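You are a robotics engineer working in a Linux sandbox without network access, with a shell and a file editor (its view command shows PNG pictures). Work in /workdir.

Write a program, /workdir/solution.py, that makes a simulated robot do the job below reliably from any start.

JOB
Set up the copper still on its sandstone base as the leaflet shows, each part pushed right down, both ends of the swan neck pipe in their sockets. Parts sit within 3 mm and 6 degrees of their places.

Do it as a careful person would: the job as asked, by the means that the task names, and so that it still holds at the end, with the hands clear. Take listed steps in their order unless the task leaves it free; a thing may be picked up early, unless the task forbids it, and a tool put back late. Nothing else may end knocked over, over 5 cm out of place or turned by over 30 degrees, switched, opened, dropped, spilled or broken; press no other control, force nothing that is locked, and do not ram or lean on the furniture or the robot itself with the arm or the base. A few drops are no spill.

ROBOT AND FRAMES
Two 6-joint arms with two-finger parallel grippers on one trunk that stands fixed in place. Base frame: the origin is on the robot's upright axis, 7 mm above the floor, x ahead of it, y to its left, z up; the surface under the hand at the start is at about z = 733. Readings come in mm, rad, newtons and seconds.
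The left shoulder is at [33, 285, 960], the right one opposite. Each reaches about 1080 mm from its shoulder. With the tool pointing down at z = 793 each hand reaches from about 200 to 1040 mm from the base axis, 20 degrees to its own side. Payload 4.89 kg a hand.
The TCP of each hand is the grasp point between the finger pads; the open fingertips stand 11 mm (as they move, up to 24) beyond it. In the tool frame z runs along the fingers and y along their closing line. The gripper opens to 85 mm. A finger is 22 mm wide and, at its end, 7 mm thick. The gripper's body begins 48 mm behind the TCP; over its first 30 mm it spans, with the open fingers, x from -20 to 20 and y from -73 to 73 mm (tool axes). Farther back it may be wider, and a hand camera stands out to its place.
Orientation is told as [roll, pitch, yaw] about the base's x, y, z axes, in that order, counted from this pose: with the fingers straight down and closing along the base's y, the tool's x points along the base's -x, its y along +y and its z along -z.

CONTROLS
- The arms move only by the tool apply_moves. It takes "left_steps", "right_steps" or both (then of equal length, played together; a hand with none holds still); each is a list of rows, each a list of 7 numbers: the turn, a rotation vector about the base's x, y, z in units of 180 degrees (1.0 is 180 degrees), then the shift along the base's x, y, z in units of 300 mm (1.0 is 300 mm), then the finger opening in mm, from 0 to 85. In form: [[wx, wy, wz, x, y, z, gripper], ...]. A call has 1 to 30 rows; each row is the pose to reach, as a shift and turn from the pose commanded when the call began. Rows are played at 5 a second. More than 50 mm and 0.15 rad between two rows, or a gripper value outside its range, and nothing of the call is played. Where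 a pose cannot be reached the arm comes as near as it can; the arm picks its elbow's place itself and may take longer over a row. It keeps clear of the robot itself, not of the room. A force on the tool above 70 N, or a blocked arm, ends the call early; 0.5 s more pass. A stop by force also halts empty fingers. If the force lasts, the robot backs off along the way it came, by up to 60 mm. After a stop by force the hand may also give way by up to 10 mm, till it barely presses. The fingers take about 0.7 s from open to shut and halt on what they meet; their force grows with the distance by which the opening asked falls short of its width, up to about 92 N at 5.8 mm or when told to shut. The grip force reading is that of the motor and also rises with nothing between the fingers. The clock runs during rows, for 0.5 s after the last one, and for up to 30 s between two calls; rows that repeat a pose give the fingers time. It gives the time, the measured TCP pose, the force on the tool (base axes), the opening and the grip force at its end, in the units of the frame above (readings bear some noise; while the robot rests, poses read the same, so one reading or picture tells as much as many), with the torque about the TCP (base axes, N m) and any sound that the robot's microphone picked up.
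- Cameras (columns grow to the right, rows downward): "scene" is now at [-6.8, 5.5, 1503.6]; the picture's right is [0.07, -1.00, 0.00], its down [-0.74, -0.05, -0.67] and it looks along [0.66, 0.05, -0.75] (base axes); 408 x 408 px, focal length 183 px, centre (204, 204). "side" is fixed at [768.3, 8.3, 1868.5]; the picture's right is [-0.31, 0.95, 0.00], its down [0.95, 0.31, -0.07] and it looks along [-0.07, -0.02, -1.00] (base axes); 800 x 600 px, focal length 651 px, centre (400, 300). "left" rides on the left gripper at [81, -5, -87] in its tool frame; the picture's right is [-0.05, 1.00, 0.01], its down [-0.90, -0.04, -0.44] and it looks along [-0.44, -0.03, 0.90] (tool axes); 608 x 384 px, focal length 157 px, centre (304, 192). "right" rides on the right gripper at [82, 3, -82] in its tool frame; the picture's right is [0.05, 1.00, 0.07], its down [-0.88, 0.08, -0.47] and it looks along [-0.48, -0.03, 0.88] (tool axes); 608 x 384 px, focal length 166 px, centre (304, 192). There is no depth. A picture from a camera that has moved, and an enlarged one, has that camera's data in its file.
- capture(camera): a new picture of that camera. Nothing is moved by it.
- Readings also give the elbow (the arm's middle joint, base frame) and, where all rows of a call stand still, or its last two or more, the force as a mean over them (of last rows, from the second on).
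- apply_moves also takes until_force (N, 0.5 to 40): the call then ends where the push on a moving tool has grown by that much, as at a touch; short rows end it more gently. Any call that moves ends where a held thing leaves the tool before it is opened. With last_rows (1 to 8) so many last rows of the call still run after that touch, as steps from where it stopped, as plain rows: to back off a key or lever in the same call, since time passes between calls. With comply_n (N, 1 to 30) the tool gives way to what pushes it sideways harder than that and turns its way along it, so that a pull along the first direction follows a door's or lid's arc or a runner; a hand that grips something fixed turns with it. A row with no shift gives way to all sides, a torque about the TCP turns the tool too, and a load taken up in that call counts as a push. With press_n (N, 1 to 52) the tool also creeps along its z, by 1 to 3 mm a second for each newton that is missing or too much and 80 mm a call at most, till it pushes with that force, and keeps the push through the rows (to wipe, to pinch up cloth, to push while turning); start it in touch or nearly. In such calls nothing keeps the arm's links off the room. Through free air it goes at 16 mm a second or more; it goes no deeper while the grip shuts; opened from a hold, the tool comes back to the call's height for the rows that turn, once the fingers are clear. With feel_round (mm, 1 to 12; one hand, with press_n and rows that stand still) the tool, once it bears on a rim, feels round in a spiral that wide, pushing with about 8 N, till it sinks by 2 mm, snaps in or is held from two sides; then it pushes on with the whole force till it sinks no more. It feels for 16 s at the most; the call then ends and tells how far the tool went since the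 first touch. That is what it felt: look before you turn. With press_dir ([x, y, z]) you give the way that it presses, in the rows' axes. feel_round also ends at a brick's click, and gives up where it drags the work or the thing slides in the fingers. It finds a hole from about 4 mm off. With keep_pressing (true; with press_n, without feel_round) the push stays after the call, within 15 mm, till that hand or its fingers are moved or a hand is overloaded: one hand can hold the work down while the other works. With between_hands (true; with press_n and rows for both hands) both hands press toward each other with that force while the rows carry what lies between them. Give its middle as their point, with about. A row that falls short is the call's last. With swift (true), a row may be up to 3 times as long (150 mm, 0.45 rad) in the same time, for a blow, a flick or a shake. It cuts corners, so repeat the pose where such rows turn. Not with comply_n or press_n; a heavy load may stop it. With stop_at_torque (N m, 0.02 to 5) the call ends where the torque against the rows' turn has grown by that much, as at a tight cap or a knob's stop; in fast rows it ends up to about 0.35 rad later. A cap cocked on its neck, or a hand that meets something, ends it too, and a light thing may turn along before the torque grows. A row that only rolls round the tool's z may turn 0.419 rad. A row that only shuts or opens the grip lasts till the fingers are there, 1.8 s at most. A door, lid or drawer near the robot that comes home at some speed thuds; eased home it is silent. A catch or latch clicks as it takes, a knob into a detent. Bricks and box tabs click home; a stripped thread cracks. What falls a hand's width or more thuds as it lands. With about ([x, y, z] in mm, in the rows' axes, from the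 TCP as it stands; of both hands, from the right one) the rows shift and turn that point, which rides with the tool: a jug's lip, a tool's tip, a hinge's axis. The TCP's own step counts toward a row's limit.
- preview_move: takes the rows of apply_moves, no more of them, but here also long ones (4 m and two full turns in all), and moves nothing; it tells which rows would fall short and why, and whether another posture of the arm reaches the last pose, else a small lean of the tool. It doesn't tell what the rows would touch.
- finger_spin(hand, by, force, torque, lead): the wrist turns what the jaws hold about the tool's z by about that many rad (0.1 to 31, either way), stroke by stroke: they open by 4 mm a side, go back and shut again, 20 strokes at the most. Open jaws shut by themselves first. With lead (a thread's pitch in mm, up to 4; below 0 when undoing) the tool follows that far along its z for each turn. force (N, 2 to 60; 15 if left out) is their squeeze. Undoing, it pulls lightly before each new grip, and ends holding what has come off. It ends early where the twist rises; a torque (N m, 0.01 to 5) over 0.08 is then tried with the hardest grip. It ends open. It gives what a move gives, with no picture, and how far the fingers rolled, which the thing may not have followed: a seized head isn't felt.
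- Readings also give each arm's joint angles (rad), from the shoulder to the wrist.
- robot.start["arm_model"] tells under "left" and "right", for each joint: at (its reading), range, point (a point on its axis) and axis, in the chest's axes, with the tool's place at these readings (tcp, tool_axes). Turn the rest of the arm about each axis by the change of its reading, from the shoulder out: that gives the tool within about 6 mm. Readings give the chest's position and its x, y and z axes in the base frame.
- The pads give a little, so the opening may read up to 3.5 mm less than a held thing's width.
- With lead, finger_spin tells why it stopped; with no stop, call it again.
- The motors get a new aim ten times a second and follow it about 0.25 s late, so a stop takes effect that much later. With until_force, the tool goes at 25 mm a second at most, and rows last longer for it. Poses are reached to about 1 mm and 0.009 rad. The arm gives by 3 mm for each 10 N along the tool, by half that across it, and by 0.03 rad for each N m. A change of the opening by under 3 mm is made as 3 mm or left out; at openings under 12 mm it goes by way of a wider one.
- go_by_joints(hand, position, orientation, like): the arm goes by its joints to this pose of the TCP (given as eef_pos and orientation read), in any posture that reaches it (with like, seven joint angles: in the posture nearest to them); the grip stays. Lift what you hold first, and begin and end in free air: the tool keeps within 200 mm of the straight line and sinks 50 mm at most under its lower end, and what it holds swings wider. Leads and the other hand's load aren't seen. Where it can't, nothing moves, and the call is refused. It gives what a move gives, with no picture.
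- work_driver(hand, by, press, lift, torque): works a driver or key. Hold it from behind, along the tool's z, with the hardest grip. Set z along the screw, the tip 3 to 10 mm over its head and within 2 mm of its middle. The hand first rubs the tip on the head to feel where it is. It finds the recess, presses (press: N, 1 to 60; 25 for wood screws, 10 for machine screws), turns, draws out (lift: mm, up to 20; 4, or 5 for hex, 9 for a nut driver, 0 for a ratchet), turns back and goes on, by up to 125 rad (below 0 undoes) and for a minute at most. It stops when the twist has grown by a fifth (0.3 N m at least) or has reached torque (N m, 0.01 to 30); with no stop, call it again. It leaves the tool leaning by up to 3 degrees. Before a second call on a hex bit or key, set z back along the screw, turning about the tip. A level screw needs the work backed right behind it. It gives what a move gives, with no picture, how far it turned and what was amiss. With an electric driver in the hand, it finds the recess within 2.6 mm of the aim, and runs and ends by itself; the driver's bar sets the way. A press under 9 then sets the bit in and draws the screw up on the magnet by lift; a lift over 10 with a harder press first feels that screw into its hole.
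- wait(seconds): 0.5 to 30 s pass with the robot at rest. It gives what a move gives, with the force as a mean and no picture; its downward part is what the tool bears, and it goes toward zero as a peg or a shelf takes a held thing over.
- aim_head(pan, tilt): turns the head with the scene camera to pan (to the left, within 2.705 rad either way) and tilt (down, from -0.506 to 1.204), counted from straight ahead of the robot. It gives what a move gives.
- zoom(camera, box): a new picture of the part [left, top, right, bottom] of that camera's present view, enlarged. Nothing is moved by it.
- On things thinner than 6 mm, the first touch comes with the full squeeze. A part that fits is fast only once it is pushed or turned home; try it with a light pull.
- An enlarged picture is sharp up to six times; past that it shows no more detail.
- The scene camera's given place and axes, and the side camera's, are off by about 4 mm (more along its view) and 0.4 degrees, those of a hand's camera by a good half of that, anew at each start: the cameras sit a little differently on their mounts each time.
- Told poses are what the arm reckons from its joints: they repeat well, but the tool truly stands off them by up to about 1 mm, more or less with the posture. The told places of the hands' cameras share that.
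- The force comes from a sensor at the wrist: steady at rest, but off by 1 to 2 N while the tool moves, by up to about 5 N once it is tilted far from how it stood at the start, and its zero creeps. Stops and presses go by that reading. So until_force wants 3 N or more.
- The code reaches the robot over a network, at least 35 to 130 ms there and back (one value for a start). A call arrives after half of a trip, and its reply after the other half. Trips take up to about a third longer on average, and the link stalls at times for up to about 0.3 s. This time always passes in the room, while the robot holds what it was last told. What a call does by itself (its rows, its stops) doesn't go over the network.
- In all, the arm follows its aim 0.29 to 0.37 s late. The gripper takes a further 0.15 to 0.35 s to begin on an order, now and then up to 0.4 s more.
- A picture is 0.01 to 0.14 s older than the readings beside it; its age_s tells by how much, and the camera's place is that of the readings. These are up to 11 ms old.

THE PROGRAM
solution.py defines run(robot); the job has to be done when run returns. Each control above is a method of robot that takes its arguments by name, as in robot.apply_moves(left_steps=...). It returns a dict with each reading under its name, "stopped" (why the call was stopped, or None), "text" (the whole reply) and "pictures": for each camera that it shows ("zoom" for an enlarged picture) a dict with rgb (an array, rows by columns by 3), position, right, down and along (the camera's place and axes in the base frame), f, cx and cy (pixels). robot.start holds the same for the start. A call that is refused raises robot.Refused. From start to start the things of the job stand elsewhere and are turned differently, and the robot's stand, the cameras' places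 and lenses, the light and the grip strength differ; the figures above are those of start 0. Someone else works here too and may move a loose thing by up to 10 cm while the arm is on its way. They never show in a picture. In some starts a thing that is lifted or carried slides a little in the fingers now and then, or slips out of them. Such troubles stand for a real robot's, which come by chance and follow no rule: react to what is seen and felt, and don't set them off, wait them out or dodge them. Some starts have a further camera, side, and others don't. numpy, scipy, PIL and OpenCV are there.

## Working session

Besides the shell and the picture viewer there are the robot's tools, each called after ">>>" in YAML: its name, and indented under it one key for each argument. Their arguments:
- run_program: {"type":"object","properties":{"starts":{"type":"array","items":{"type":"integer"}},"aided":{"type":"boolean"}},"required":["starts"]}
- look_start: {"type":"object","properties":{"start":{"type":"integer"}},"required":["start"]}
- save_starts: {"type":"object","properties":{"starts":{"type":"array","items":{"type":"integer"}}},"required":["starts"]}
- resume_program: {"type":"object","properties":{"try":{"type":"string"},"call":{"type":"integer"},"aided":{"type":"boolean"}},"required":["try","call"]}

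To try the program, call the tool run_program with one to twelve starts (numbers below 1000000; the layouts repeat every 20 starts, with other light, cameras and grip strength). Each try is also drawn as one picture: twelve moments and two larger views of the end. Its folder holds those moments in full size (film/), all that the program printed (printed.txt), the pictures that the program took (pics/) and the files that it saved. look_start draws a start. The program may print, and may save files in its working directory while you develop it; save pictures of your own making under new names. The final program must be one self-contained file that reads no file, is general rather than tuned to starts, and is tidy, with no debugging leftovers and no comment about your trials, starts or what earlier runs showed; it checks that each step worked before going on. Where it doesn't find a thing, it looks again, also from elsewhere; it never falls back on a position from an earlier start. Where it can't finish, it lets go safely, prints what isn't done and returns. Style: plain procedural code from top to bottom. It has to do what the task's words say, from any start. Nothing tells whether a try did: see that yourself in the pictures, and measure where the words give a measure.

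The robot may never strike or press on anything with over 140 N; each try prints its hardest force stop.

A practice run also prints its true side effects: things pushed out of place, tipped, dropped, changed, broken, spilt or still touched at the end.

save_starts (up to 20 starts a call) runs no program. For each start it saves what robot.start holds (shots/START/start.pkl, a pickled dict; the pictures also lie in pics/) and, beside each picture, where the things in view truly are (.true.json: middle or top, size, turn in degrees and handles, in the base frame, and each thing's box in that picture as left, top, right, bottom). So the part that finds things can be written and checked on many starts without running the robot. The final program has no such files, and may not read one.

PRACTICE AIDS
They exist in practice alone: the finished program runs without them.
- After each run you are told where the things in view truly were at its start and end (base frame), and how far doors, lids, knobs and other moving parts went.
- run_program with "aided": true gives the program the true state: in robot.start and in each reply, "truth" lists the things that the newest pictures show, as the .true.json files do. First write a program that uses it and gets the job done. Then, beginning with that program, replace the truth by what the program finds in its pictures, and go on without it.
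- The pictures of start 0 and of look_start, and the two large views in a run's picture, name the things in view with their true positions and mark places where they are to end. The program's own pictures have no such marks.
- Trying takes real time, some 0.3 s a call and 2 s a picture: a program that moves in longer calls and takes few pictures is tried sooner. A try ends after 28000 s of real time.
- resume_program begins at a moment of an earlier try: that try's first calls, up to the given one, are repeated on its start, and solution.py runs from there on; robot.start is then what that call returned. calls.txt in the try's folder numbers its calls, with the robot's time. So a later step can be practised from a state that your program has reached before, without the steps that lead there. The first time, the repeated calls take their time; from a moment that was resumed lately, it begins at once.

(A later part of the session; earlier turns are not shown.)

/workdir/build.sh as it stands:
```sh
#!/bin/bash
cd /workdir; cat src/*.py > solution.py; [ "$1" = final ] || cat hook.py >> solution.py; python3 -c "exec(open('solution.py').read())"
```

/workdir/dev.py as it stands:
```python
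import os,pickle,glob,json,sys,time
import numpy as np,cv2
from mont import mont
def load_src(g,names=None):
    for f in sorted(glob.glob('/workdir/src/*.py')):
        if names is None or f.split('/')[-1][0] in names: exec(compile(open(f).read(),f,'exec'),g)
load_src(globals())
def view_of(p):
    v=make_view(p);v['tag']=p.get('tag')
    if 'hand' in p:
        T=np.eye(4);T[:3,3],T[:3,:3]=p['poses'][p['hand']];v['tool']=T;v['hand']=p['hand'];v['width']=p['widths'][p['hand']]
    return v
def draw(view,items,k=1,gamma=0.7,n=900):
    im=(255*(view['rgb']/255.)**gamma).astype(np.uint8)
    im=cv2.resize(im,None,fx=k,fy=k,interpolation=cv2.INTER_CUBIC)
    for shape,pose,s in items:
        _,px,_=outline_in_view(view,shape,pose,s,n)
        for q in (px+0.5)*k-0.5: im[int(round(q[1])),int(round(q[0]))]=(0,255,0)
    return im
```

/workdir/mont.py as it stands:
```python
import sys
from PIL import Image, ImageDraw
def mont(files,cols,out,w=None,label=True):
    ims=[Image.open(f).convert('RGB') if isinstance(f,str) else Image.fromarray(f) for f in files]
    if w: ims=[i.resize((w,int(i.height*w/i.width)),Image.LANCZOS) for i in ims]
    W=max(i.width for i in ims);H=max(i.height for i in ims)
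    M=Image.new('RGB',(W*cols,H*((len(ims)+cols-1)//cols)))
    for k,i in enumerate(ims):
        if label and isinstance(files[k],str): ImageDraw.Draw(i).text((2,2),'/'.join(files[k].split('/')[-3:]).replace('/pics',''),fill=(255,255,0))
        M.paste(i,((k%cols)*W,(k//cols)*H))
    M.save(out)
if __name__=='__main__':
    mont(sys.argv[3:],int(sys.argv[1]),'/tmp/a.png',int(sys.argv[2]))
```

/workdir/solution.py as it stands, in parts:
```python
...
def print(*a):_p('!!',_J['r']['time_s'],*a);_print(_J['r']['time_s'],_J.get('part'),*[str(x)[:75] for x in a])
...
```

```bash
cd /workdir; pgrep -af t40.py; echo "--- new"; cat /tmp/t40_new.txt; echo "--- old"; cat /tmp/t40_old.txt; echo "--- diff"; diff -r src_v10a src
```

```text
--- new
src [(('head', 'near'), 2), (('head', 'ok'), 24), (('look', 'near'), 6), (('look', 'none'), 2), (('look', 'ok'), 42)] cpu 5.5
[(8, 'column', 'look', 'near'), (28, 'flask', 'look', 'none'), (30, 'column', 'look', 'none'), (36, 'pot', 'look', 'near'), (37, 'column', 'look', 'near'), (46, 'column', 'look', 'near'), (50, 'column', 'head', 'near'), (57, 'column', 'look', 'near'), (62, 'dome', 'head', 'near'), (73, 'burner', 'look', 'near')]
--- old
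src_v10a [(('head', 'near'), 3), (('head', 'ok'), 23), (('look', 'near'), 6), (('look', 'none'), 2), (('look', 'ok'), 42)] cpu 5.4
[(8, 'column', 'look', 'near'), (28, 'flask', 'look', 'none'), (30, 'column', 'look', 'none'), (36, 'pot', 'look', 'near'), (37, 'column', 'look', 'near'), (46, 'column', 'look', 'near'), (50, 'column', 'head', 'near'), (57, 'column', 'look', 'near'), (62, 'dome', 'head', 'near'), (66, 'flask', 'head', 'near'), (73, 'burner', 'look', 'near')]
--- diff
diff -r src_v10a/c_shapes.py src/c_shapes.py
9a10
> LEANING_BACK = np.array([[1, 0, 0], [0, 1, 0], [0, -0.2, 1]])
49c50
<         ("paper", block([(0, 0, 0), (212, 97, 0), (212, 1, 269), (0, 0, 269)]) @ [[1, 0, 0], [0, 1, 0], [0, -0.2, 1]])),
---
>         ("paper", block([(0, 0, 0), (212, 97, 0), (212, 1, 269), (0, 0, 269)]) @ LEANING_BACK)),
diff -r src_v10a/e_find.py src/e_find.py
48c48
<             "cover": np.zeros((0, 3, 3)), "partners": [], "play": 0, "solid": 0}
---
>             "cover": np.zeros((0, 3, 3)), "partners": [], "play": 0, "wary": False}
136c136,139
<     """Tries the poses, shifted by up to span over the table or between a tool's fingers, and fits the best few."""
---
>     """Tries the poses, shifted by up to span over the table or between a tool's fingers, and fits the best few.
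> 
>     In a wary view, it counts against a pose if the table shows where the shape would be.
>     """
141a145
>     table = view["table"] * (1 - likeness(view["hsv"], shape["colours"][0])) if view["wary"] else None
148c152
<             if view["solid"]:
---
>             if view["wary"]:
150c154
<                 scores -= view["solid"] * sample(view["table"], project(view, inside)).mean(1)
---
>                 scores -= 0.5 * sample(table, project(view, inside)).mean(1)
diff -r src_v10a/h_look.py src/h_look.py
110c110
<     return dict(view, counts=counts, edges=view["edges"] * (0.4 + 0.6 * counts[..., None]), solid=0.5)
---
>     return dict(view, counts=counts, edges=view["edges"] * (0.4 + 0.6 * counts[..., None]), wary=True)
```

```bash
cd /workdir && ./build.sh final && python3 - <<'EOF'
import ast,re
s=open('solution.py').read();t=ast.parse(s)
print('lines',s.count('\n'),'long',[i+1 for i,l in enumerate(s.split('\n')) if len(l)>120])
names=[n.name for n in t.body if isinstance(n,ast.FunctionDef)]+[x.id for n in t.body if isinstance(n,ast.Assign) for tg in n.targets for x in ast.walk(tg) if isinstance(x,ast.Name)]
print('unused',[n for n in names if len(re.findall(r'\b'+n+r'\b',s))<2],'dups',[n for n in set(names) if names.count(n)>1])
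print('suspicious',re.findall(r'open\(|pickle|truth|hook|_LOG|imwrite',s))
exec(compile(s,'solution.py','exec'),{})
EOF
md5sum solution.py; cp solution.py solution_v10_final.py; rm -rf src_v10; cp -r src src_v10
```

```text
lines 1706 long []
unused ['run'] dups []
suspicious []
914790f5a3b0381b7612df96f0444c06  solution.py
```

>>> run_program:
  starts: [230,231,232,233,234,235,236,237,238,239]

```text
start 230: the program ran to its end; ended at 366 s after 225 calls; force stops 0; side effects: none; picture: runs/058_start230/film.png
truly, at the start (base frame, mm): sandstone still base middle [701.0, 122.0, 805.0], turned -69.0 degrees; brass spirit burner middle [751.0, 485.0, 768.0], turned -53.0 degrees; iron stove drum middle [619.0, -273.0, 776.0], turned -173.0 degrees; copper still pot middle [689.0, -158.0, 784.0], turned 119.0 degrees; brass herb column middle [526.0, -250.0, 768.0], turned 92.0 degrees; copper onion dome middle [743.0, 358.0, 777.0], turned 97.0 degrees; blue scent flask middle [484.0, 129.0, 778.0], turned 148.0 degrees; iron ring bracket middle [575.0, -3.0, 761.0], turned -87.0 degrees; copper cooler drum middle [429.0, 293.0, 790.0], turned 128.0 degrees; copper swan neck pipe middle [916.0, -82.0, 808.0], turned -70.0 degrees
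truly, at the end (base frame, mm): sandstone still base middle [701.0, 122.0, 805.0], turned -69.0 degrees; brass spirit burner middle [678.0, 183.0, 787.0], turned -76.0 degrees; iron stove drum middle [678.0, 183.0, 795.0], turned -67.0 degrees; copper still pot middle [678.0, 183.0, 849.0], turned 140.0 degrees; brass herb column middle [678.0, 183.0, 893.0], turned 144.0 degrees; copper onion dome middle [679.0, 183.0, 931.0], turned 77.0 degrees; blue scent flask middle [727.0, 57.0, 796.0], turned 93.0 degrees; iron ring bracket middle [740.0, 62.0, 842.0], turned -69.0 degrees; copper cooler drum middle [725.0, 56.0, 869.0], turned 149.0 degrees; copper swan neck pipe middle [701.0, 119.0, 943.0], turned -70.0 degrees
The still is set up.

start 231: the program ran to its end; ended at 379 s after 225 calls; force stops 0; side effects: none; picture: runs/058_start231/film.png
truly, at the start (base frame, mm): sandstone still base middle [643.0, 31.0, 806.0], turned -79.0 degrees; brass spirit burner middle [469.0, 102.0, 764.0], turned -57.0 degrees; iron stove drum middle [684.0, -239.0, 773.0], turned 34.0 degrees; copper still pot middle [645.0, 400.0, 782.0], turned 88.0 degrees; brass herb column middle [786.0, -116.0, 764.0], turned 23.0 degrees; copper onion dome middle [765.0, 164.0, 774.0], turned 74.0 degrees; blue scent flask middle [393.0, -234.0, 775.0], turned 78.0 degrees; iron ring bracket middle [467.0, -49.0, 756.0], turned 161.0 degrees; copper cooler drum middle [600.0, 257.0, 789.0], turned 60.0 degrees; copper swan neck pipe middle [817.0, -268.0, 809.0], turned -88.0 degrees; pipe holder middle [817.0, -268.0, 784.0], turned -88.0 degrees; leaflet middle [962.0, 147.0, 874.0], turned -88.0 degrees
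truly, at the end (base frame, mm): sandstone still base middle [643.0, 31.0, 806.0], turned -79.0 degrees; brass spirit burner middle [630.0, 103.0, 786.0], turned -45.0 degrees; iron stove drum middle [630.0, 103.0, 794.0], turned 57.0 degrees; copper still pot middle [630.0, 103.0, 855.0], turned 66.0 degrees; brass herb column middle [630.0, 104.0, 906.0], turned 47.0 degrees; copper onion dome middle [630.0, 103.0, 948.0], turned 69.0 degrees; blue scent flask middle [658.0, -47.0, 796.0], turned 45.0 degrees; iron ring bracket middle [674.0, -44.0, 848.0], turned -79.0 degrees; copper cooler drum middle [657.0, -47.0, 878.0], turned 66.0 degrees; copper swan neck pipe middle [642.0, 28.0, 962.0], turned -81.0 degrees
The still is set up.

start 232: the program ran to its end; ended at 393 s after 227 calls; force stops 0; side effects: none; picture: runs/058_start232/film.png
truly, at the start (base frame, mm): sandstone still base middle [793.0, -54.0, 800.0], turned -70.0 degrees; brass spirit burner middle [641.0, 162.0, 763.0], turned 129.0 degrees; iron stove drum middle [987.0, -106.0, 771.0], turned -11.0 degrees; copper still pot middle [792.0, 359.0, 779.0], turned -146.0 degrees; brass herb column middle [608.0, -240.0, 763.0], turned -43.0 degrees; copper onion dome middle [876.0, 311.0, 772.0], turned 74.0 degrees; blue scent flask middle [823.0, 198.0, 773.0], turned 124.0 degrees; iron ring bracket middle [769.0, -256.0, 756.0], turned -71.0 degrees; copper cooler drum middle [711.0, -332.0, 785.0], turned -116.0 degrees; copper swan neck pipe middle [922.0, -321.0, 803.0], turned -115.0 degrees
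truly, at the end (base frame, mm): sandstone still base middle [790.0, -51.0, 800.0], turned -70.0 degrees; brass spirit burner middle [768.0, 11.0, 782.0], turned 101.0 degrees; iron stove drum middle [767.0, 11.0, 790.0], turned -4.0 degrees; copper still pot middle [767.0, 12.0, 844.0], turned 139.0 degrees; brass herb column middle [768.0, 12.0, 889.0], turned -33.0 degrees; copper onion dome middle [769.0, 12.0, 926.0], turned 51.0 degrees; blue scent flask middle [814.0, -116.0, 791.0], turned 79.0 degrees; iron ring bracket middle [828.0, -111.0, 838.0], turned -70.0 degrees; copper cooler drum middle [813.0, -116.0, 864.0], turned -133.0 degrees; copper swan neck pipe middle [790.0, -53.0, 939.0], turned -72.0 degrees
The still is set up.

start 233: the program ran to its end; ended at 371 s after 223 calls; force stops 0; side effects: none; picture: runs/058_start233/film.png
truly, at the start (base frame, mm): sandstone still base middle [605.0, -15.0, 801.0], turned -175.0 degrees; brass spirit burner middle [699.0, 273.0, 761.0], turned 71.0 degrees; iron stove drum middle [843.0, 75.0, 769.0], turned 71.0 degrees; copper still pot middle [621.0, 458.0, 778.0], turned 11.0 degrees; brass herb column middle [731.0, -243.0, 761.0], turned -156.0 degrees; copper onion dome middle [640.0, -358.0, 770.0], turned -45.0 degrees; blue scent flask middle [654.0, -198.0, 771.0], turned 113.0 degrees; iron ring bracket middle [482.0, -173.0, 752.0], turned -103.0 degrees; copper cooler drum middle [789.0, 235.0, 785.0], turned 0.0 degrees; copper swan neck pipe middle [849.0, -158.0, 804.0], turned -100.0 degrees; pipe holder middle [849.0, -158.0, 780.0], turned -100.0 degrees
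truly, at the end (base frame, mm): sandstone still base middle [605.0, -15.0, 801.0], turned -175.0 degrees; brass spirit burner middle [677.0, -9.0, 781.0], turned 40.0 degrees; iron stove drum middle [677.0, -9.0, 789.0], turned 55.0 degrees; copper still pot middle [677.0, -9.0, 849.0], turned -26.0 degrees; brass herb column middle [676.0, -9.0, 898.0], turned -140.0 degrees; copper onion dome middle [676.0, -10.0, 939.0], turned -11.0 degrees; blue scent flask middle [529.0, -21.0, 791.0], turned 11.0 degrees; iron ring bracket middle [531.0, -37.0, 842.0], turned -175.0 degrees; copper cooler drum middle [529.0, -19.0, 870.0], turned -29.0 degrees; copper swan neck pipe middle [602.0, -13.0, 952.0], turned -177.0 degrees
The still is set up.

start 234: the program ran to its end; ended at 378 s after 223 calls; force stops 0; side effects: none; picture: runs/058_start234/film.png
truly, at the start (base frame, mm): sandstone still base middle [745.0, 204.0, 793.0], turned -159.0 degrees; brass spirit burner middle [664.0, -275.0, 757.0], turned 82.0 degrees; iron stove drum middle [772.0, 62.0, 764.0], turned 80.0 degrees; copper still pot middle [857.0, 418.0, 773.0], turned 28.0 degrees; brass herb column middle [556.0, 364.0, 757.0], turned -62.0 degrees; copper onion dome middle [910.0, -77.0, 765.0], turned -158.0 degrees; blue scent flask middle [686.0, 544.0, 766.0], turned 28.0 degrees; iron ring bracket middle [577.0, -14.0, 749.0], turned -29.0 degrees; copper cooler drum middle [966.0, -19.0, 779.0], turned 123.0 degrees; copper swan neck pipe middle [767.0, -122.0, 796.0], turned -60.0 degrees
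truly, at the end (base frame, mm): sandstone still base middle [745.0, 204.0, 793.0], turned -159.0 degrees; brass spirit burner middle [807.0, 226.0, 776.0], turned 122.0 degrees; iron stove drum middle [807.0, 226.0, 783.0], turned 86.0 degrees; copper still pot middle [806.0, 226.0, 837.0], turned 8.0 degrees; brass herb column middle [807.0, 226.0, 882.0], turned -70.0 degrees; copper onion dome middle [807.0, 226.0, 919.0], turned -166.0 degrees; blue scent flask middle [680.0, 179.0, 785.0], turned -27.0 degrees; iron ring bracket middle [685.0, 165.0, 831.0], turned -159.0 degrees; copper cooler drum middle [680.0, 179.0, 857.0], turned 152.0 degrees; copper swan neck pipe middle [743.0, 203.0, 932.0], turned -160.0 degrees
The still is set up.

start 235: the program ran to its end; ended at 1666 s after 217 calls; force stops 0; side effects: none; picture: runs/058_start235/film.png
truly, at the start (base frame, mm): sandstone still base middle [563.0, -12.0, 810.0], turned -118.0 degrees; brass spirit burner middle [590.0, -374.0, 768.0], turned 49.0 degrees; iron stove drum middle [865.0, -210.0, 777.0], turned -96.0 degrees; copper still pot middle [689.0, 412.0, 786.0], turned 179.0 degrees; brass herb column middle [612.0, -268.0, 768.0], turned -65.0 degrees; copper onion dome middle [758.0, -19.0, 778.0], turned -114.0 degrees; blue scent flask middle [776.0, 199.0, 779.0], turned -138.0 degrees; iron ring bracket middle [415.0, -209.0, 760.0], turned 71.0 degrees; copper cooler drum middle [518.0, 255.0, 793.0], turned 164.0 degrees; copper swan neck pipe middle [745.0, -187.0, 813.0], turned -104.0 degrees; pipe holder middle [745.0, -187.0, 788.0], turned -104.0 degrees
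truly, at the end (base frame, mm): sandstone still base middle [563.0, -12.0, 810.0], turned -118.0 degrees; brass spirit burner middle [618.0, -263.0, 782.0], turned 81.0 degrees; iron stove drum middle [865.0, -210.0, 777.0], turned -96.0 degrees; copper still pot middle [689.0, 412.0, 786.0], turned 179.0 degrees; brass herb column middle [612.0, -266.0, 768.0], turned -58.0 degrees; copper onion dome middle [758.0, -19.0, 778.0], turned -114.0 degrees; blue scent flask middle [776.0, 199.0, 779.0], turned -138.0 degrees; iron ring bracket middle [415.0, -209.0, 760.0], turned 71.0 degrees; copper cooler drum middle [518.0, 255.0, 793.0], turned 164.0 degrees; copper swan neck pipe middle [745.0, -187.0, 813.0], turned -104.0 degrees
Trouble: stopped in row 7 (right hand): the held thing left the tool; the commanded pose is now the measured one.
Trouble: no hand can take the burner where it is to go.
Trouble: no hand can take the burner where it is to go.
Trouble: no hand can take the burner where it is to go.
Trouble: the burner is not where it was.
Trouble: the burner is not where it was.
Trouble: the burner is not between the fingers.
Trouble: the burner is not where it was.
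Trouble: the burner is not between the fingers.
Trouble: the burner is not between the fingers.
Trouble: the burner is not where it was.
Trouble: no hand can take the burner where it is to go.
Stopped: the burner won't go in.
Not done: burner, stove, pot, column, dome, flask, bracket, cooler, pipe

start 236: the program ran to its end; ended at 369 s after 226 calls; force stops 0; side effects: none; picture: runs/058_start236/film.png
truly, at the start (base frame, mm): sandstone still base middle [527.0, 56.0, 805.0], turned -126.0 degrees; brass spirit burner middle [627.0, 413.0, 765.0], turned -162.0 degrees; iron stove drum middle [749.0, 85.0, 773.0], turned -44.0 degrees; copper still pot middle [446.0, 481.0, 782.0], turned 122.0 degrees; brass herb column middle [346.0, 152.0, 765.0], turned -68.0 degrees; copper onion dome middle [477.0, -151.0, 774.0], turned -136.0 degrees; blue scent flask middle [636.0, -121.0, 775.0], turned 132.0 degrees; iron ring bracket middle [343.0, -187.0, 757.0], turned -85.0 degrees; copper cooler drum middle [661.0, -277.0, 789.0], turned 144.0 degrees; copper swan neck pipe middle [748.0, -104.0, 808.0], turned -119.0 degrees; pipe holder middle [748.0, -104.0, 784.0], turned -119.0 degrees; bag of rose petals middle [904.0, -400.0, 764.0], turned -62.0 degrees
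truly, at the end (base frame, mm): sandstone still base middle [527.0, 56.0, 805.0], turned -126.0 degrees; brass spirit burner middle [570.0, 114.0, 785.0], turned 175.0 degrees; iron stove drum middle [570.0, 115.0, 794.0], turned -46.0 degrees; copper still pot middle [569.0, 116.0, 853.0], turned 72.0 degrees; brass herb column middle [569.0, 115.0, 902.0], turned -51.0 degrees; copper onion dome middle [569.0, 115.0, 943.0], turned -100.0 degrees; blue scent flask middle [482.0, -5.0, 796.0], turned 73.0 degrees; iron ring bracket middle [495.0, -15.0, 846.0], turned -126.0 degrees; copper cooler drum middle [481.0, -6.0, 875.0], turned -170.0 degrees; copper swan neck pipe middle [525.0, 54.0, 957.0], turned -125.0 degrees
The still is set up.

start 237: the program ran to its end; ended at 355 s after 224 calls; force stops 0; side effects: none; picture: runs/058_start237/film.png
truly, at the start (base frame, mm): sandstone still base middle [678.0, 110.0, 794.0], turned -117.0 degrees; brass spirit burner middle [479.0, 232.0, 753.0], turned 169.0 degrees; iron stove drum middle [683.0, 487.0, 762.0], turned -98.0 degrees; copper still pot middle [632.0, 356.0, 771.0], turned 37.0 degrees; brass herb column middle [551.0, -194.0, 753.0], turned -69.0 degrees; copper onion dome middle [461.0, 390.0, 763.0], turned -17.0 degrees; blue scent flask middle [474.0, 28.0, 764.0], turned 17.0 degrees; iron ring bracket middle [709.0, -209.0, 745.0], turned -33.0 degrees; copper cooler drum middle [410.0, -81.0, 778.0], turned -11.0 degrees; copper swan neck pipe middle [869.0, -125.0, 797.0], turned -58.0 degrees; pipe holder middle [869.0, -125.0, 773.0], turned -58.0 degrees; leaflet middle [933.0, 241.0, 863.0], turned -89.0 degrees
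truly, at the end (base frame, mm): sandstone still base middle [678.0, 110.0, 794.0], turned -117.0 degrees; brass spirit burner middle [711.0, 175.0, 774.0], turned 162.0 degrees; iron stove drum middle [711.0, 175.0, 783.0], turned -123.0 degrees; copper still pot middle [711.0, 175.0, 844.0], turned 26.0 degrees; brass herb column middle [711.0, 175.0, 894.0], turned -36.0 degrees; copper onion dome middle [712.0, 175.0, 936.0], turned -37.0 degrees; blue scent flask middle [643.0, 40.0, 785.0], turned 53.0 degrees; iron ring bracket middle [658.0, 32.0, 837.0], turned -117.0 degrees; copper cooler drum middle [643.0, 40.0, 866.0], turned -10.0 degrees; copper swan neck pipe middle [676.0, 108.0, 950.0], turned -118.0 degrees
The still is set up.

start 238: the program ran to its end; ended at 351 s after 230 calls; force stops 0; side effects: none; picture: runs/058_start238/film.png
truly, at the start (base frame, mm): sandstone still base middle [614.0, 33.0, 803.0], turned -101.0 degrees; brass spirit burner middle [547.0, 243.0, 764.0], turned 163.0 degrees; iron stove drum middle [484.0, 47.0, 772.0], turned 10.0 degrees; copper still pot middle [538.0, 372.0, 781.0], turned -152.0 degrees; brass herb column middle [697.0, 261.0, 764.0], turned 26.0 degrees; copper onion dome middle [478.0, -254.0, 773.0], turned 91.0 degrees; blue scent flask middle [686.0, -386.0, 774.0], turned -101.0 degrees; iron ring bracket middle [750.0, -292.0, 756.0], turned 168.0 degrees; copper cooler drum middle [422.0, -44.0, 787.0], turned 71.0 degrees; copper swan neck pipe middle [846.0, -201.0, 806.0], turned -63.0 degrees; pipe holder middle [846.0, -201.0, 782.0], turned -63.0 degrees
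truly, at the end (base frame, mm): sandstone still base middle [615.0, 33.0, 803.0], turned -101.0 degrees; brass spirit burner middle [628.0, 100.0, 784.0], turned 151.0 degrees; iron stove drum middle [629.0, 100.0, 792.0], turned 13.0 degrees; copper still pot middle [629.0, 101.0, 849.0], turned -176.0 degrees; brass herb column middle [629.0, 101.0, 897.0], turned 19.0 degrees; copper onion dome middle [629.0, 101.0, 937.0], turned 124.0 degrees; blue scent flask middle [600.0, -40.0, 794.0], turned -142.0 degrees; iron ring bracket middle [616.0, -43.0, 843.0], turned -101.0 degrees; copper cooler drum middle [601.0, -40.0, 870.0], turned 58.0 degrees; copper swan neck pipe middle [614.0, 30.0, 950.0], turned -102.0 degrees
Trouble: the column is not between the fingers.
The still is set up.

start 239: the program ran to its end; ended at 363 s after 227 calls; force stops 0; side effects: none; picture: runs/058_start239/film.png
truly, at the start (base frame, mm): sandstone still base middle [668.0, -19.0, 806.0], turned -175.0 degrees; brass spirit burner middle [584.0, -320.0, 765.0], turned 159.0 degrees; iron stove drum middle [743.0, 299.0, 774.0], turned -105.0 degrees; copper still pot middle [819.0, 193.0, 783.0], turned 86.0 degrees; brass herb column middle [580.0, -247.0, 765.0], turned 78.0 degrees; copper onion dome middle [731.0, -189.0, 775.0], turned -55.0 degrees; blue scent flask middle [483.0, 133.0, 776.0], turned -126.0 degrees; iron ring bracket middle [496.0, -226.0, 757.0], turned -159.0 degrees; copper cooler drum middle [633.0, 208.0, 790.0], turned 135.0 degrees; copper swan neck pipe middle [863.0, -300.0, 809.0], turned -82.0 degrees; pipe holder middle [863.0, -300.0, 785.0], turned -83.0 degrees
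truly, at the end (base frame, mm): sandstone still base middle [668.0, -19.0, 806.0], turned -175.0 degrees; brass spirit burner middle [740.0, -12.0, 786.0], turned -170.0 degrees; iron stove drum middle [739.0, -13.0, 794.0], turned -139.0 degrees; copper still pot middle [739.0, -13.0, 854.0], turned 58.0 degrees; brass herb column middle [740.0, -13.0, 904.0], turned 99.0 degrees; copper onion dome middle [740.0, -14.0, 945.0], turned -3.0 degrees; blue scent flask middle [591.0, -26.0, 796.0], turned -148.0 degrees; iron ring bracket middle [592.0, -42.0, 847.0], turned -175.0 degrees; copper cooler drum middle [591.0, -26.0, 876.0], turned 121.0 degrees; copper swan neck pipe middle [666.0, -18.0, 959.0], turned -176.0 degrees
The still is set up.
```

```bash
cd /workdir && tail -2 ends.txt && cat ends.py && cat >> ends.txt <<'EOF'
058_230 701 122 805 -69|678 183 787|678 183 795|678 183 849|678 183 893|679 183 931|727 57 796|740 62 842 -69|725 56 869|701 119 943 -70
058_231 643 31 806 -79|630 103 786|630 103 794|630 103 855|630 104 906|630 103 948|658 -47 796|674 -44 848 -79|657 -47 878|642 28 962 -81
058_232 790 -51 800 -70|768 11 782|767 11 790|767 12 844|768 12 889|769 12 926|814 -116 791|828 -111 838 -70|813 -116 864|790 -53 939 -72
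058_233 605 -15 801 -175|677 -9 781|677 -9 789|677 -9 849|676 -9 898|676 -10 939|529 -21 791|531 -37 842 -175|529 -19 870|602 -13 952 -177
058_234 745 204 793 -159|807 226 776|807 226 783|806 226 837|807 226 882|807 226 919|680 179 785|685 165 831 -159|680 179 857|743 203 932 -160
058_236 527 56 805 -126|570 114 785|570 115 794|569 116 853|569 115 902|569 115 943|482 -5 796|495 -15 846 -126|481 -6 875|525 54 957 -125
058_237 678 110 794 -117|711 175 774|711 175 783|711 175 844|711 175 894|712 175 936|643 40 785|658 32 837 -117|643 40 866|676 108 950 -118
058_238 615 33 803 -101|628 100 784|629 100 792|629 101 849|629 101 897|629 101 937|600 -40 794|616 -43 843 -101|601 -40 870|614 30 950 -102
058_239 668 -19 806 -175|740 -12 786|739 -13 794|739 -13 854|740 -13 904|740 -14 945|591 -26 796|592 -42 847 -175|591 -26 876|666 -18 959 -176
EOF
python3 ends.py 058; ls runs/058_start235/pics | grep png | tr '\n' ' ' | cut -c1-1500
```

```text
055_start228 605 -94 792 174|677 -102 772|677 -101 780|677 -102 841|677 -102 891|677 -103 933|528 -86 782|525 -103 834 174|527 -85 863|602 -93 947 172
055_start229 589 244 803 -121|625 303 784|625 303 792|625 302 850|625 303 897|625 302 937|550 179 794|564 172 843 -121|550 180 871|586 242 950 -123
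from lg import *
N=list(PARTS);NOM=np.array([(-70,0,40),(-70,0,48),(-70,0,106.2),(-70,0,154.2),(-70,0,194.2),(75,0,50),(75,16,99.5),(75,0,127.7),(2.5,0,207.3)])
A=[]
for l in open('ends.txt'):
    run,rest=l.split(' ',1)
    if len(sys.argv)>1 and not any(a in run for a in sys.argv[1:]):continue
    R=[[float(x) for x in p.split()] for p in rest.split('|')]
    try:
        e=load(run)[-1];s=e['scale'];yaw=yaw_of(e['things']['base'][0])
    except Exception:
        s=np.polyfit(np.r_[59,NOM[:8,2]],[r[2] for r in R[:9]],1)[0];yaw=np.radians(R[0][3])
    B=make_pose(np.array(R[0][:3])-[0,0,59*s],yaw)
    o=apply(np.linalg.inv(B),[r[:3] for r in R[1:]])-NOM*s;A.append(o)
    print(run,f'{s:.2f}',' '.join(f'{n[:4]} {np.linalg.norm(v):.1f}' for n,v in zip(N,o)),'| pipe',o[-1].round(1),'yaws',R[7][3]-R[0][3],R[9][3]-R[0][3])
print(dict(zip(N,np.mean(A,0).round(1).tolist())))
058_230 0.93 burn 0.5 stov 0.5 pot 0.4 colu 0.8 dome 1.4 flas 1.2 brac 0.7 cool 1.3 pipe 1.2 | pipe [ 0.5 -1.1 -0.1] yaws 0.0 -1.0
058_231 1.05 burn 1.1 stov 1.2 pot 1.3 colu 1.3 dome 1.1 flas 0.8 brac 1.1 cool 1.2 pipe 1.6 | pipe [ 0.1 -1.6 -0. ] yaws 0.0 -2.0
058_232 0.93 burn 0.7 stov 0.9 pot 1.7 colu 1.6 dome 2.1 flas 1.0 brac 0.7 cool 1.3 pipe 0.9 | pipe [-0.5 -0.7  0.5] yaws 0.0 -2.0
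058_233 1.02 burn 0.9 stov 1.0 pot 0.7 colu 0.6 dome 1.4 flas 1.2 brac 1.5 cool 3.0 pipe 2.4 | pipe [ 0.3 -2.3 -0.8] yaws 0.0 -2.0
058_234 0.93 burn 1.9 stov 1.8 pot 1.3 colu 1.9 dome 1.8 flas 0.4 brac 0.5 cool 0.2 pipe 1.2 | pipe [-0.1  0.2  1.2] yaws 0.0 -1.0
058_236 1.02 burn 1.2 stov 1.6 pot 2.2 colu 1.2 dome 1.2 flas 0.9 brac 0.7 cool 1.0 pipe 0.8 | pipe [ 0.2 -0.4  0.6] yaws 0.0 1.0
058_237 1.05 burn 0.5 stov 0.7 pot 0.7 colu 0.5 dome 0.8 flas 0.8 brac 1.0 cool 0.7 pipe 1.0 | pipe [ 0.1 -0.9  0.5] yaws 0.0 -1.0
058_238 0.99 burn 1.0 stov 1.3 pot 1.1 colu 0.8 dome 0.8 flas 0.9 brac 0.4 cool 1.0 pipe 0.8 | pipe [ 0.7 -0.4  0.3] yaws 0.0 -1.0
058_239 1.03 burn 0.8 stov 1.2 pot 1.2 colu 0.4 dome 1.4 flas 0.8 brac 0.9 cool 0.9 pipe 1.4 | pipe [-0.7 -1.2  0. ] yaws 0.0 -1.0
{'burner': [-0.1, 0.4, -0.2], 'stove': [-0.1, 0.5, -0.0], 'pot': [-0.2, 0.3, -0.2], 'column': [-0.3, 0.5, -0.1], 'dome': [-0.2, 1.0, -0.1], 'flask': [-0.2, 0.0, -0.3], 'bracket': [-0.1, -0.2, -0.2], 'cooler': [-0.1, -0.6, -0.4], 'pipe': [0.1, -0.9, 0.2]}
000_left.png 000_right.png 000_scene.png 000_side.png 002_scene.png 006_zoom.png 007_zoom.png 008_zoom.png 009_zoom.png 010_zoom.png 011_zoom.png 014_zoom.png 016_zoom.png 019_zoom.png 021_zoom.png 025_zoom.png 028_zoom.png 030_zoom.png 033_zoom.png 035_zoom.png 036_zoom.png 037_zoom.png 038_zoom.png 039_zoom.png 040_zoom.png 043_zoom.png 046_zoom.png 054_zoom.png 055_zoom.png 056_zoom.png 057_zoom.png 058_zoom.png 059_zoom.png 062_zoom.png 065_zoom.png 068_zoom.png 071_zoom.png 075_zoom.png 078_zoom.png 079_zoom.png 080_zoom.png 081_zoom.png 082_zoom.png 083_zoom.png 086_zoom.png 089_zoom.png 092_zoom.png 095_zoom.png 099_zoom.png 101_zoom.png 102_zoom.png 103_zoom.png 104_zoom.png 105_zoom.png 106_zoom.png 109_zoom.png 112_zoom.png 115_zoom.png 118_zoom.png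 121_zoom.png 123_zoom.png 124_zoom.png 125_zoom.png 126_zoom.png 127_zoom.png 128_zoom.png 131_zoom.png 133_zoom.png 136_zoom.png 138_zoom.png 142_zoom.png 144_zoom.png 147_zoom.png 150_zoom.png 152_zoom.png 153_zoom.png 154_zoom.png 155_zoom.png 156_zoom.png 157_zoom.png 160_zoom.png 162_zoom.png 165_zoom.png 167_zoom.png 171_zoom.png 173_zoom.png 176_zoom.png 179_zoom.png 181_zoom.png 182_zoom.png 183_zoom.png 184_zoom.png 185_zoom.png 186_zoom.png 189_zoom.png 191_zoom.png 193_zoom.png 197_zoom.png 200_zoom.png 203_zoom.png 206_zoom.png 208_zoom.png 209_zoom.png 210_zoom.png 211_zoom.png 212_zoom.png 213_zoom.png 215_zoom.png 218_zoom.png 220_zoom.png 223_zoom.png 227_zoom.png 229_zoom.png 231_zoom.png 234_zoom.png 23
```

View /workdir/runs/058_start235/film.png

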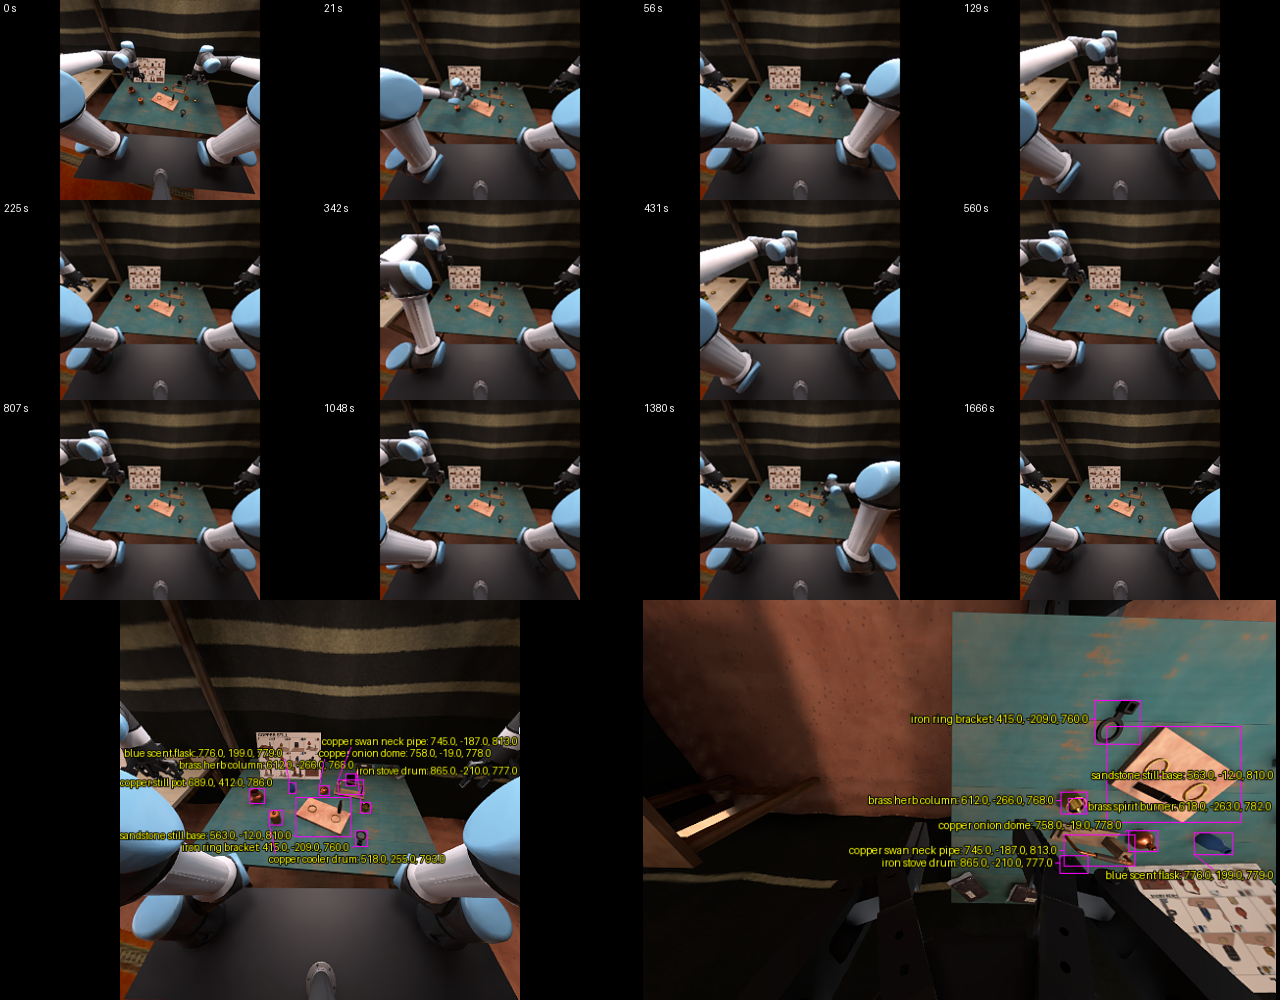

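```bash
cd /workdir && python3 ends.py | awk '{m=0;w="";for(i=4;i<=20;i+=2){if($i+0>m){m=$i;w=$(i-1)}};print $1,m,w}' | sort -k2 -n -r | head -14; wc -l ends.txt; cat pc.py; sed -n 36,75p runs/058_start235/calls.txt | tr '\n' ';'; echo; sed -n 150,217p runs/058_start235/calls.txt | tr '\n' ';'
```

```text
058_233 3.0 cool
016_start140 3.0 pipe
016_start147 2.9 pipe
016_start143 2.9 pipe
016_start148 2.8 pipe
016_start149 2.7 pipe
045_start218 2.6 pipe
016_start146 2.4 pipe
016_start145 2.4 pipe
058_236 2.2 pot
058_232 2.1 dome
016_start142 2.1 pipe
058_234 1.9 burn
045_start216 1.9 pipe
35 ends.txt
import sys,glob,numpy as np
from PIL import Image
from mont import mont
def pics(run):
    calls=[int(l.split()[0]) for l in open(f'/workdir/runs/{run}/calls.txt') if l.split()[3]=='zoom']
    return dict(zip(calls,sorted(glob.glob(f'/workdir/runs/{run}/pics/*_zoom.png'))))
if __name__=='__main__':
    P=pics(sys.argv[3])
    mont([np.array(Image.open(P[int(i)]).convert('RGB')) for i in sys.argv[4].split(',')],int(sys.argv[1]),'/tmp/a.png',int(sys.argv[2]))
36 56.4 s zoom;37 58.7 s apply_moves;38 61.2 s apply_moves;39 61.3 s zoom;40 64.1 s apply_moves;41 65.4 s apply_moves;42 67.6 s apply_moves;43 69.0 s apply_moves;44 72.2 s apply_moves;45 72.2 s zoom;46 72.3 s zoom;47 72.4 s zoom;48 72.5 s zoom;49 72.6 s zoom;50 72.6 s zoom;51 104.8 s apply_moves;52 104.9 s zoom;53 128.6 s apply_moves;54 128.6 s zoom;55 159.2 s apply_moves;56 159.2 s zoom;57 191.4 s apply_moves;58 191.5 s zoom;59 213.9 s apply_moves;60 218.3 s apply_moves;61 218.3 s zoom;62 225.4 s apply_moves;63 225.5 s zoom;64 225.6 s zoom;65 225.7 s zoom;66 225.7 s zoom;67 225.8 s zoom;68 225.9 s zoom;69 258.0 s apply_moves;70 258.1 s zoom;71 280.8 s apply_moves;72 280.9 s zoom;73 309.8 s apply_moves;74 309.9 s zoom;75 342.0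 s apply_moves;
150 1016.0 s zoom;151 1016.1 s zoom;152 1016.1 s zoom;153 1016.2 s zoom;154 1048.4 s apply_moves;155 1048.5 s zoom;156 1072.4 s apply_moves;157 1072.5 s zoom;158 1102.4 s apply_moves;159 1102.5 s zoom;160 1136.2 s apply_moves;161 1139.5 s apply_moves;162 1139.5 s zoom;163 1170.0 s apply_moves;164 1172.3 s apply_moves;165 1172.4 s zoom;166 1176.9 s apply_moves;167 1179.9 s apply_moves;168 1180.0 s zoom;169 1205.4 s apply_moves;170 1205.4 s zoom;171 1228.0 s apply_moves;172 1228.1 s zoom;173 1228.2 s zoom;174 1228.3 s zoom;175 1228.3 s zoom;176 1228.4 s zoom;177 1228.5 s zoom;178 1260.7 s apply_moves;179 1260.7 s zoom;180 1284.8 s apply_moves;181 1284.8 s zoom;182 1314.2 s apply_moves;183 1314.2 s zoom;184 1348.0 s apply_moves;185 1351.2 s apply_moves;186 1351.3 s zoom;187 1380.1 s apply_moves;188 1382.4 s apply_moves;189 1382.5 s zoom;190 1386.6 s apply_moves;191 1386.6 s zoom;192 1413.6 s apply_moves;193 1413.7 s zoom;194 1444.1 s apply_moves;195 1446.5 s apply_moves;196 1446.5 s zoom;197 1449.6 s apply_moves;198 1449.7 s zoom;199 1480.4 s apply_moves;200 1480.5 s zoom;201 1511.1 s apply_moves;202 1511.2 s zoom;203 1511.2 s zoom;204 1511.3 s zoom;205 1511.4 s zoom;206 1511.5 s zoom;207 1511.5 s zoom;208 1543.7 s apply_moves;209 1543.8 s zoom;210 1568.1 s apply_moves;211 1568.2 s zoom;212 1598.5 s apply_moves;213 1598.6 s zoom;214 1632.3 s apply_moves;215 1635.5 s apply_moves;216 1635.6 s zoom;217 1666.2 s apply_moves;
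```

```bash
cd /workdir && python3 pc.py 4 480 058_start235 39,46,47,49,50,52,54,56,58,61,186,189,191,193,196,198
```

```text
(no output)
```

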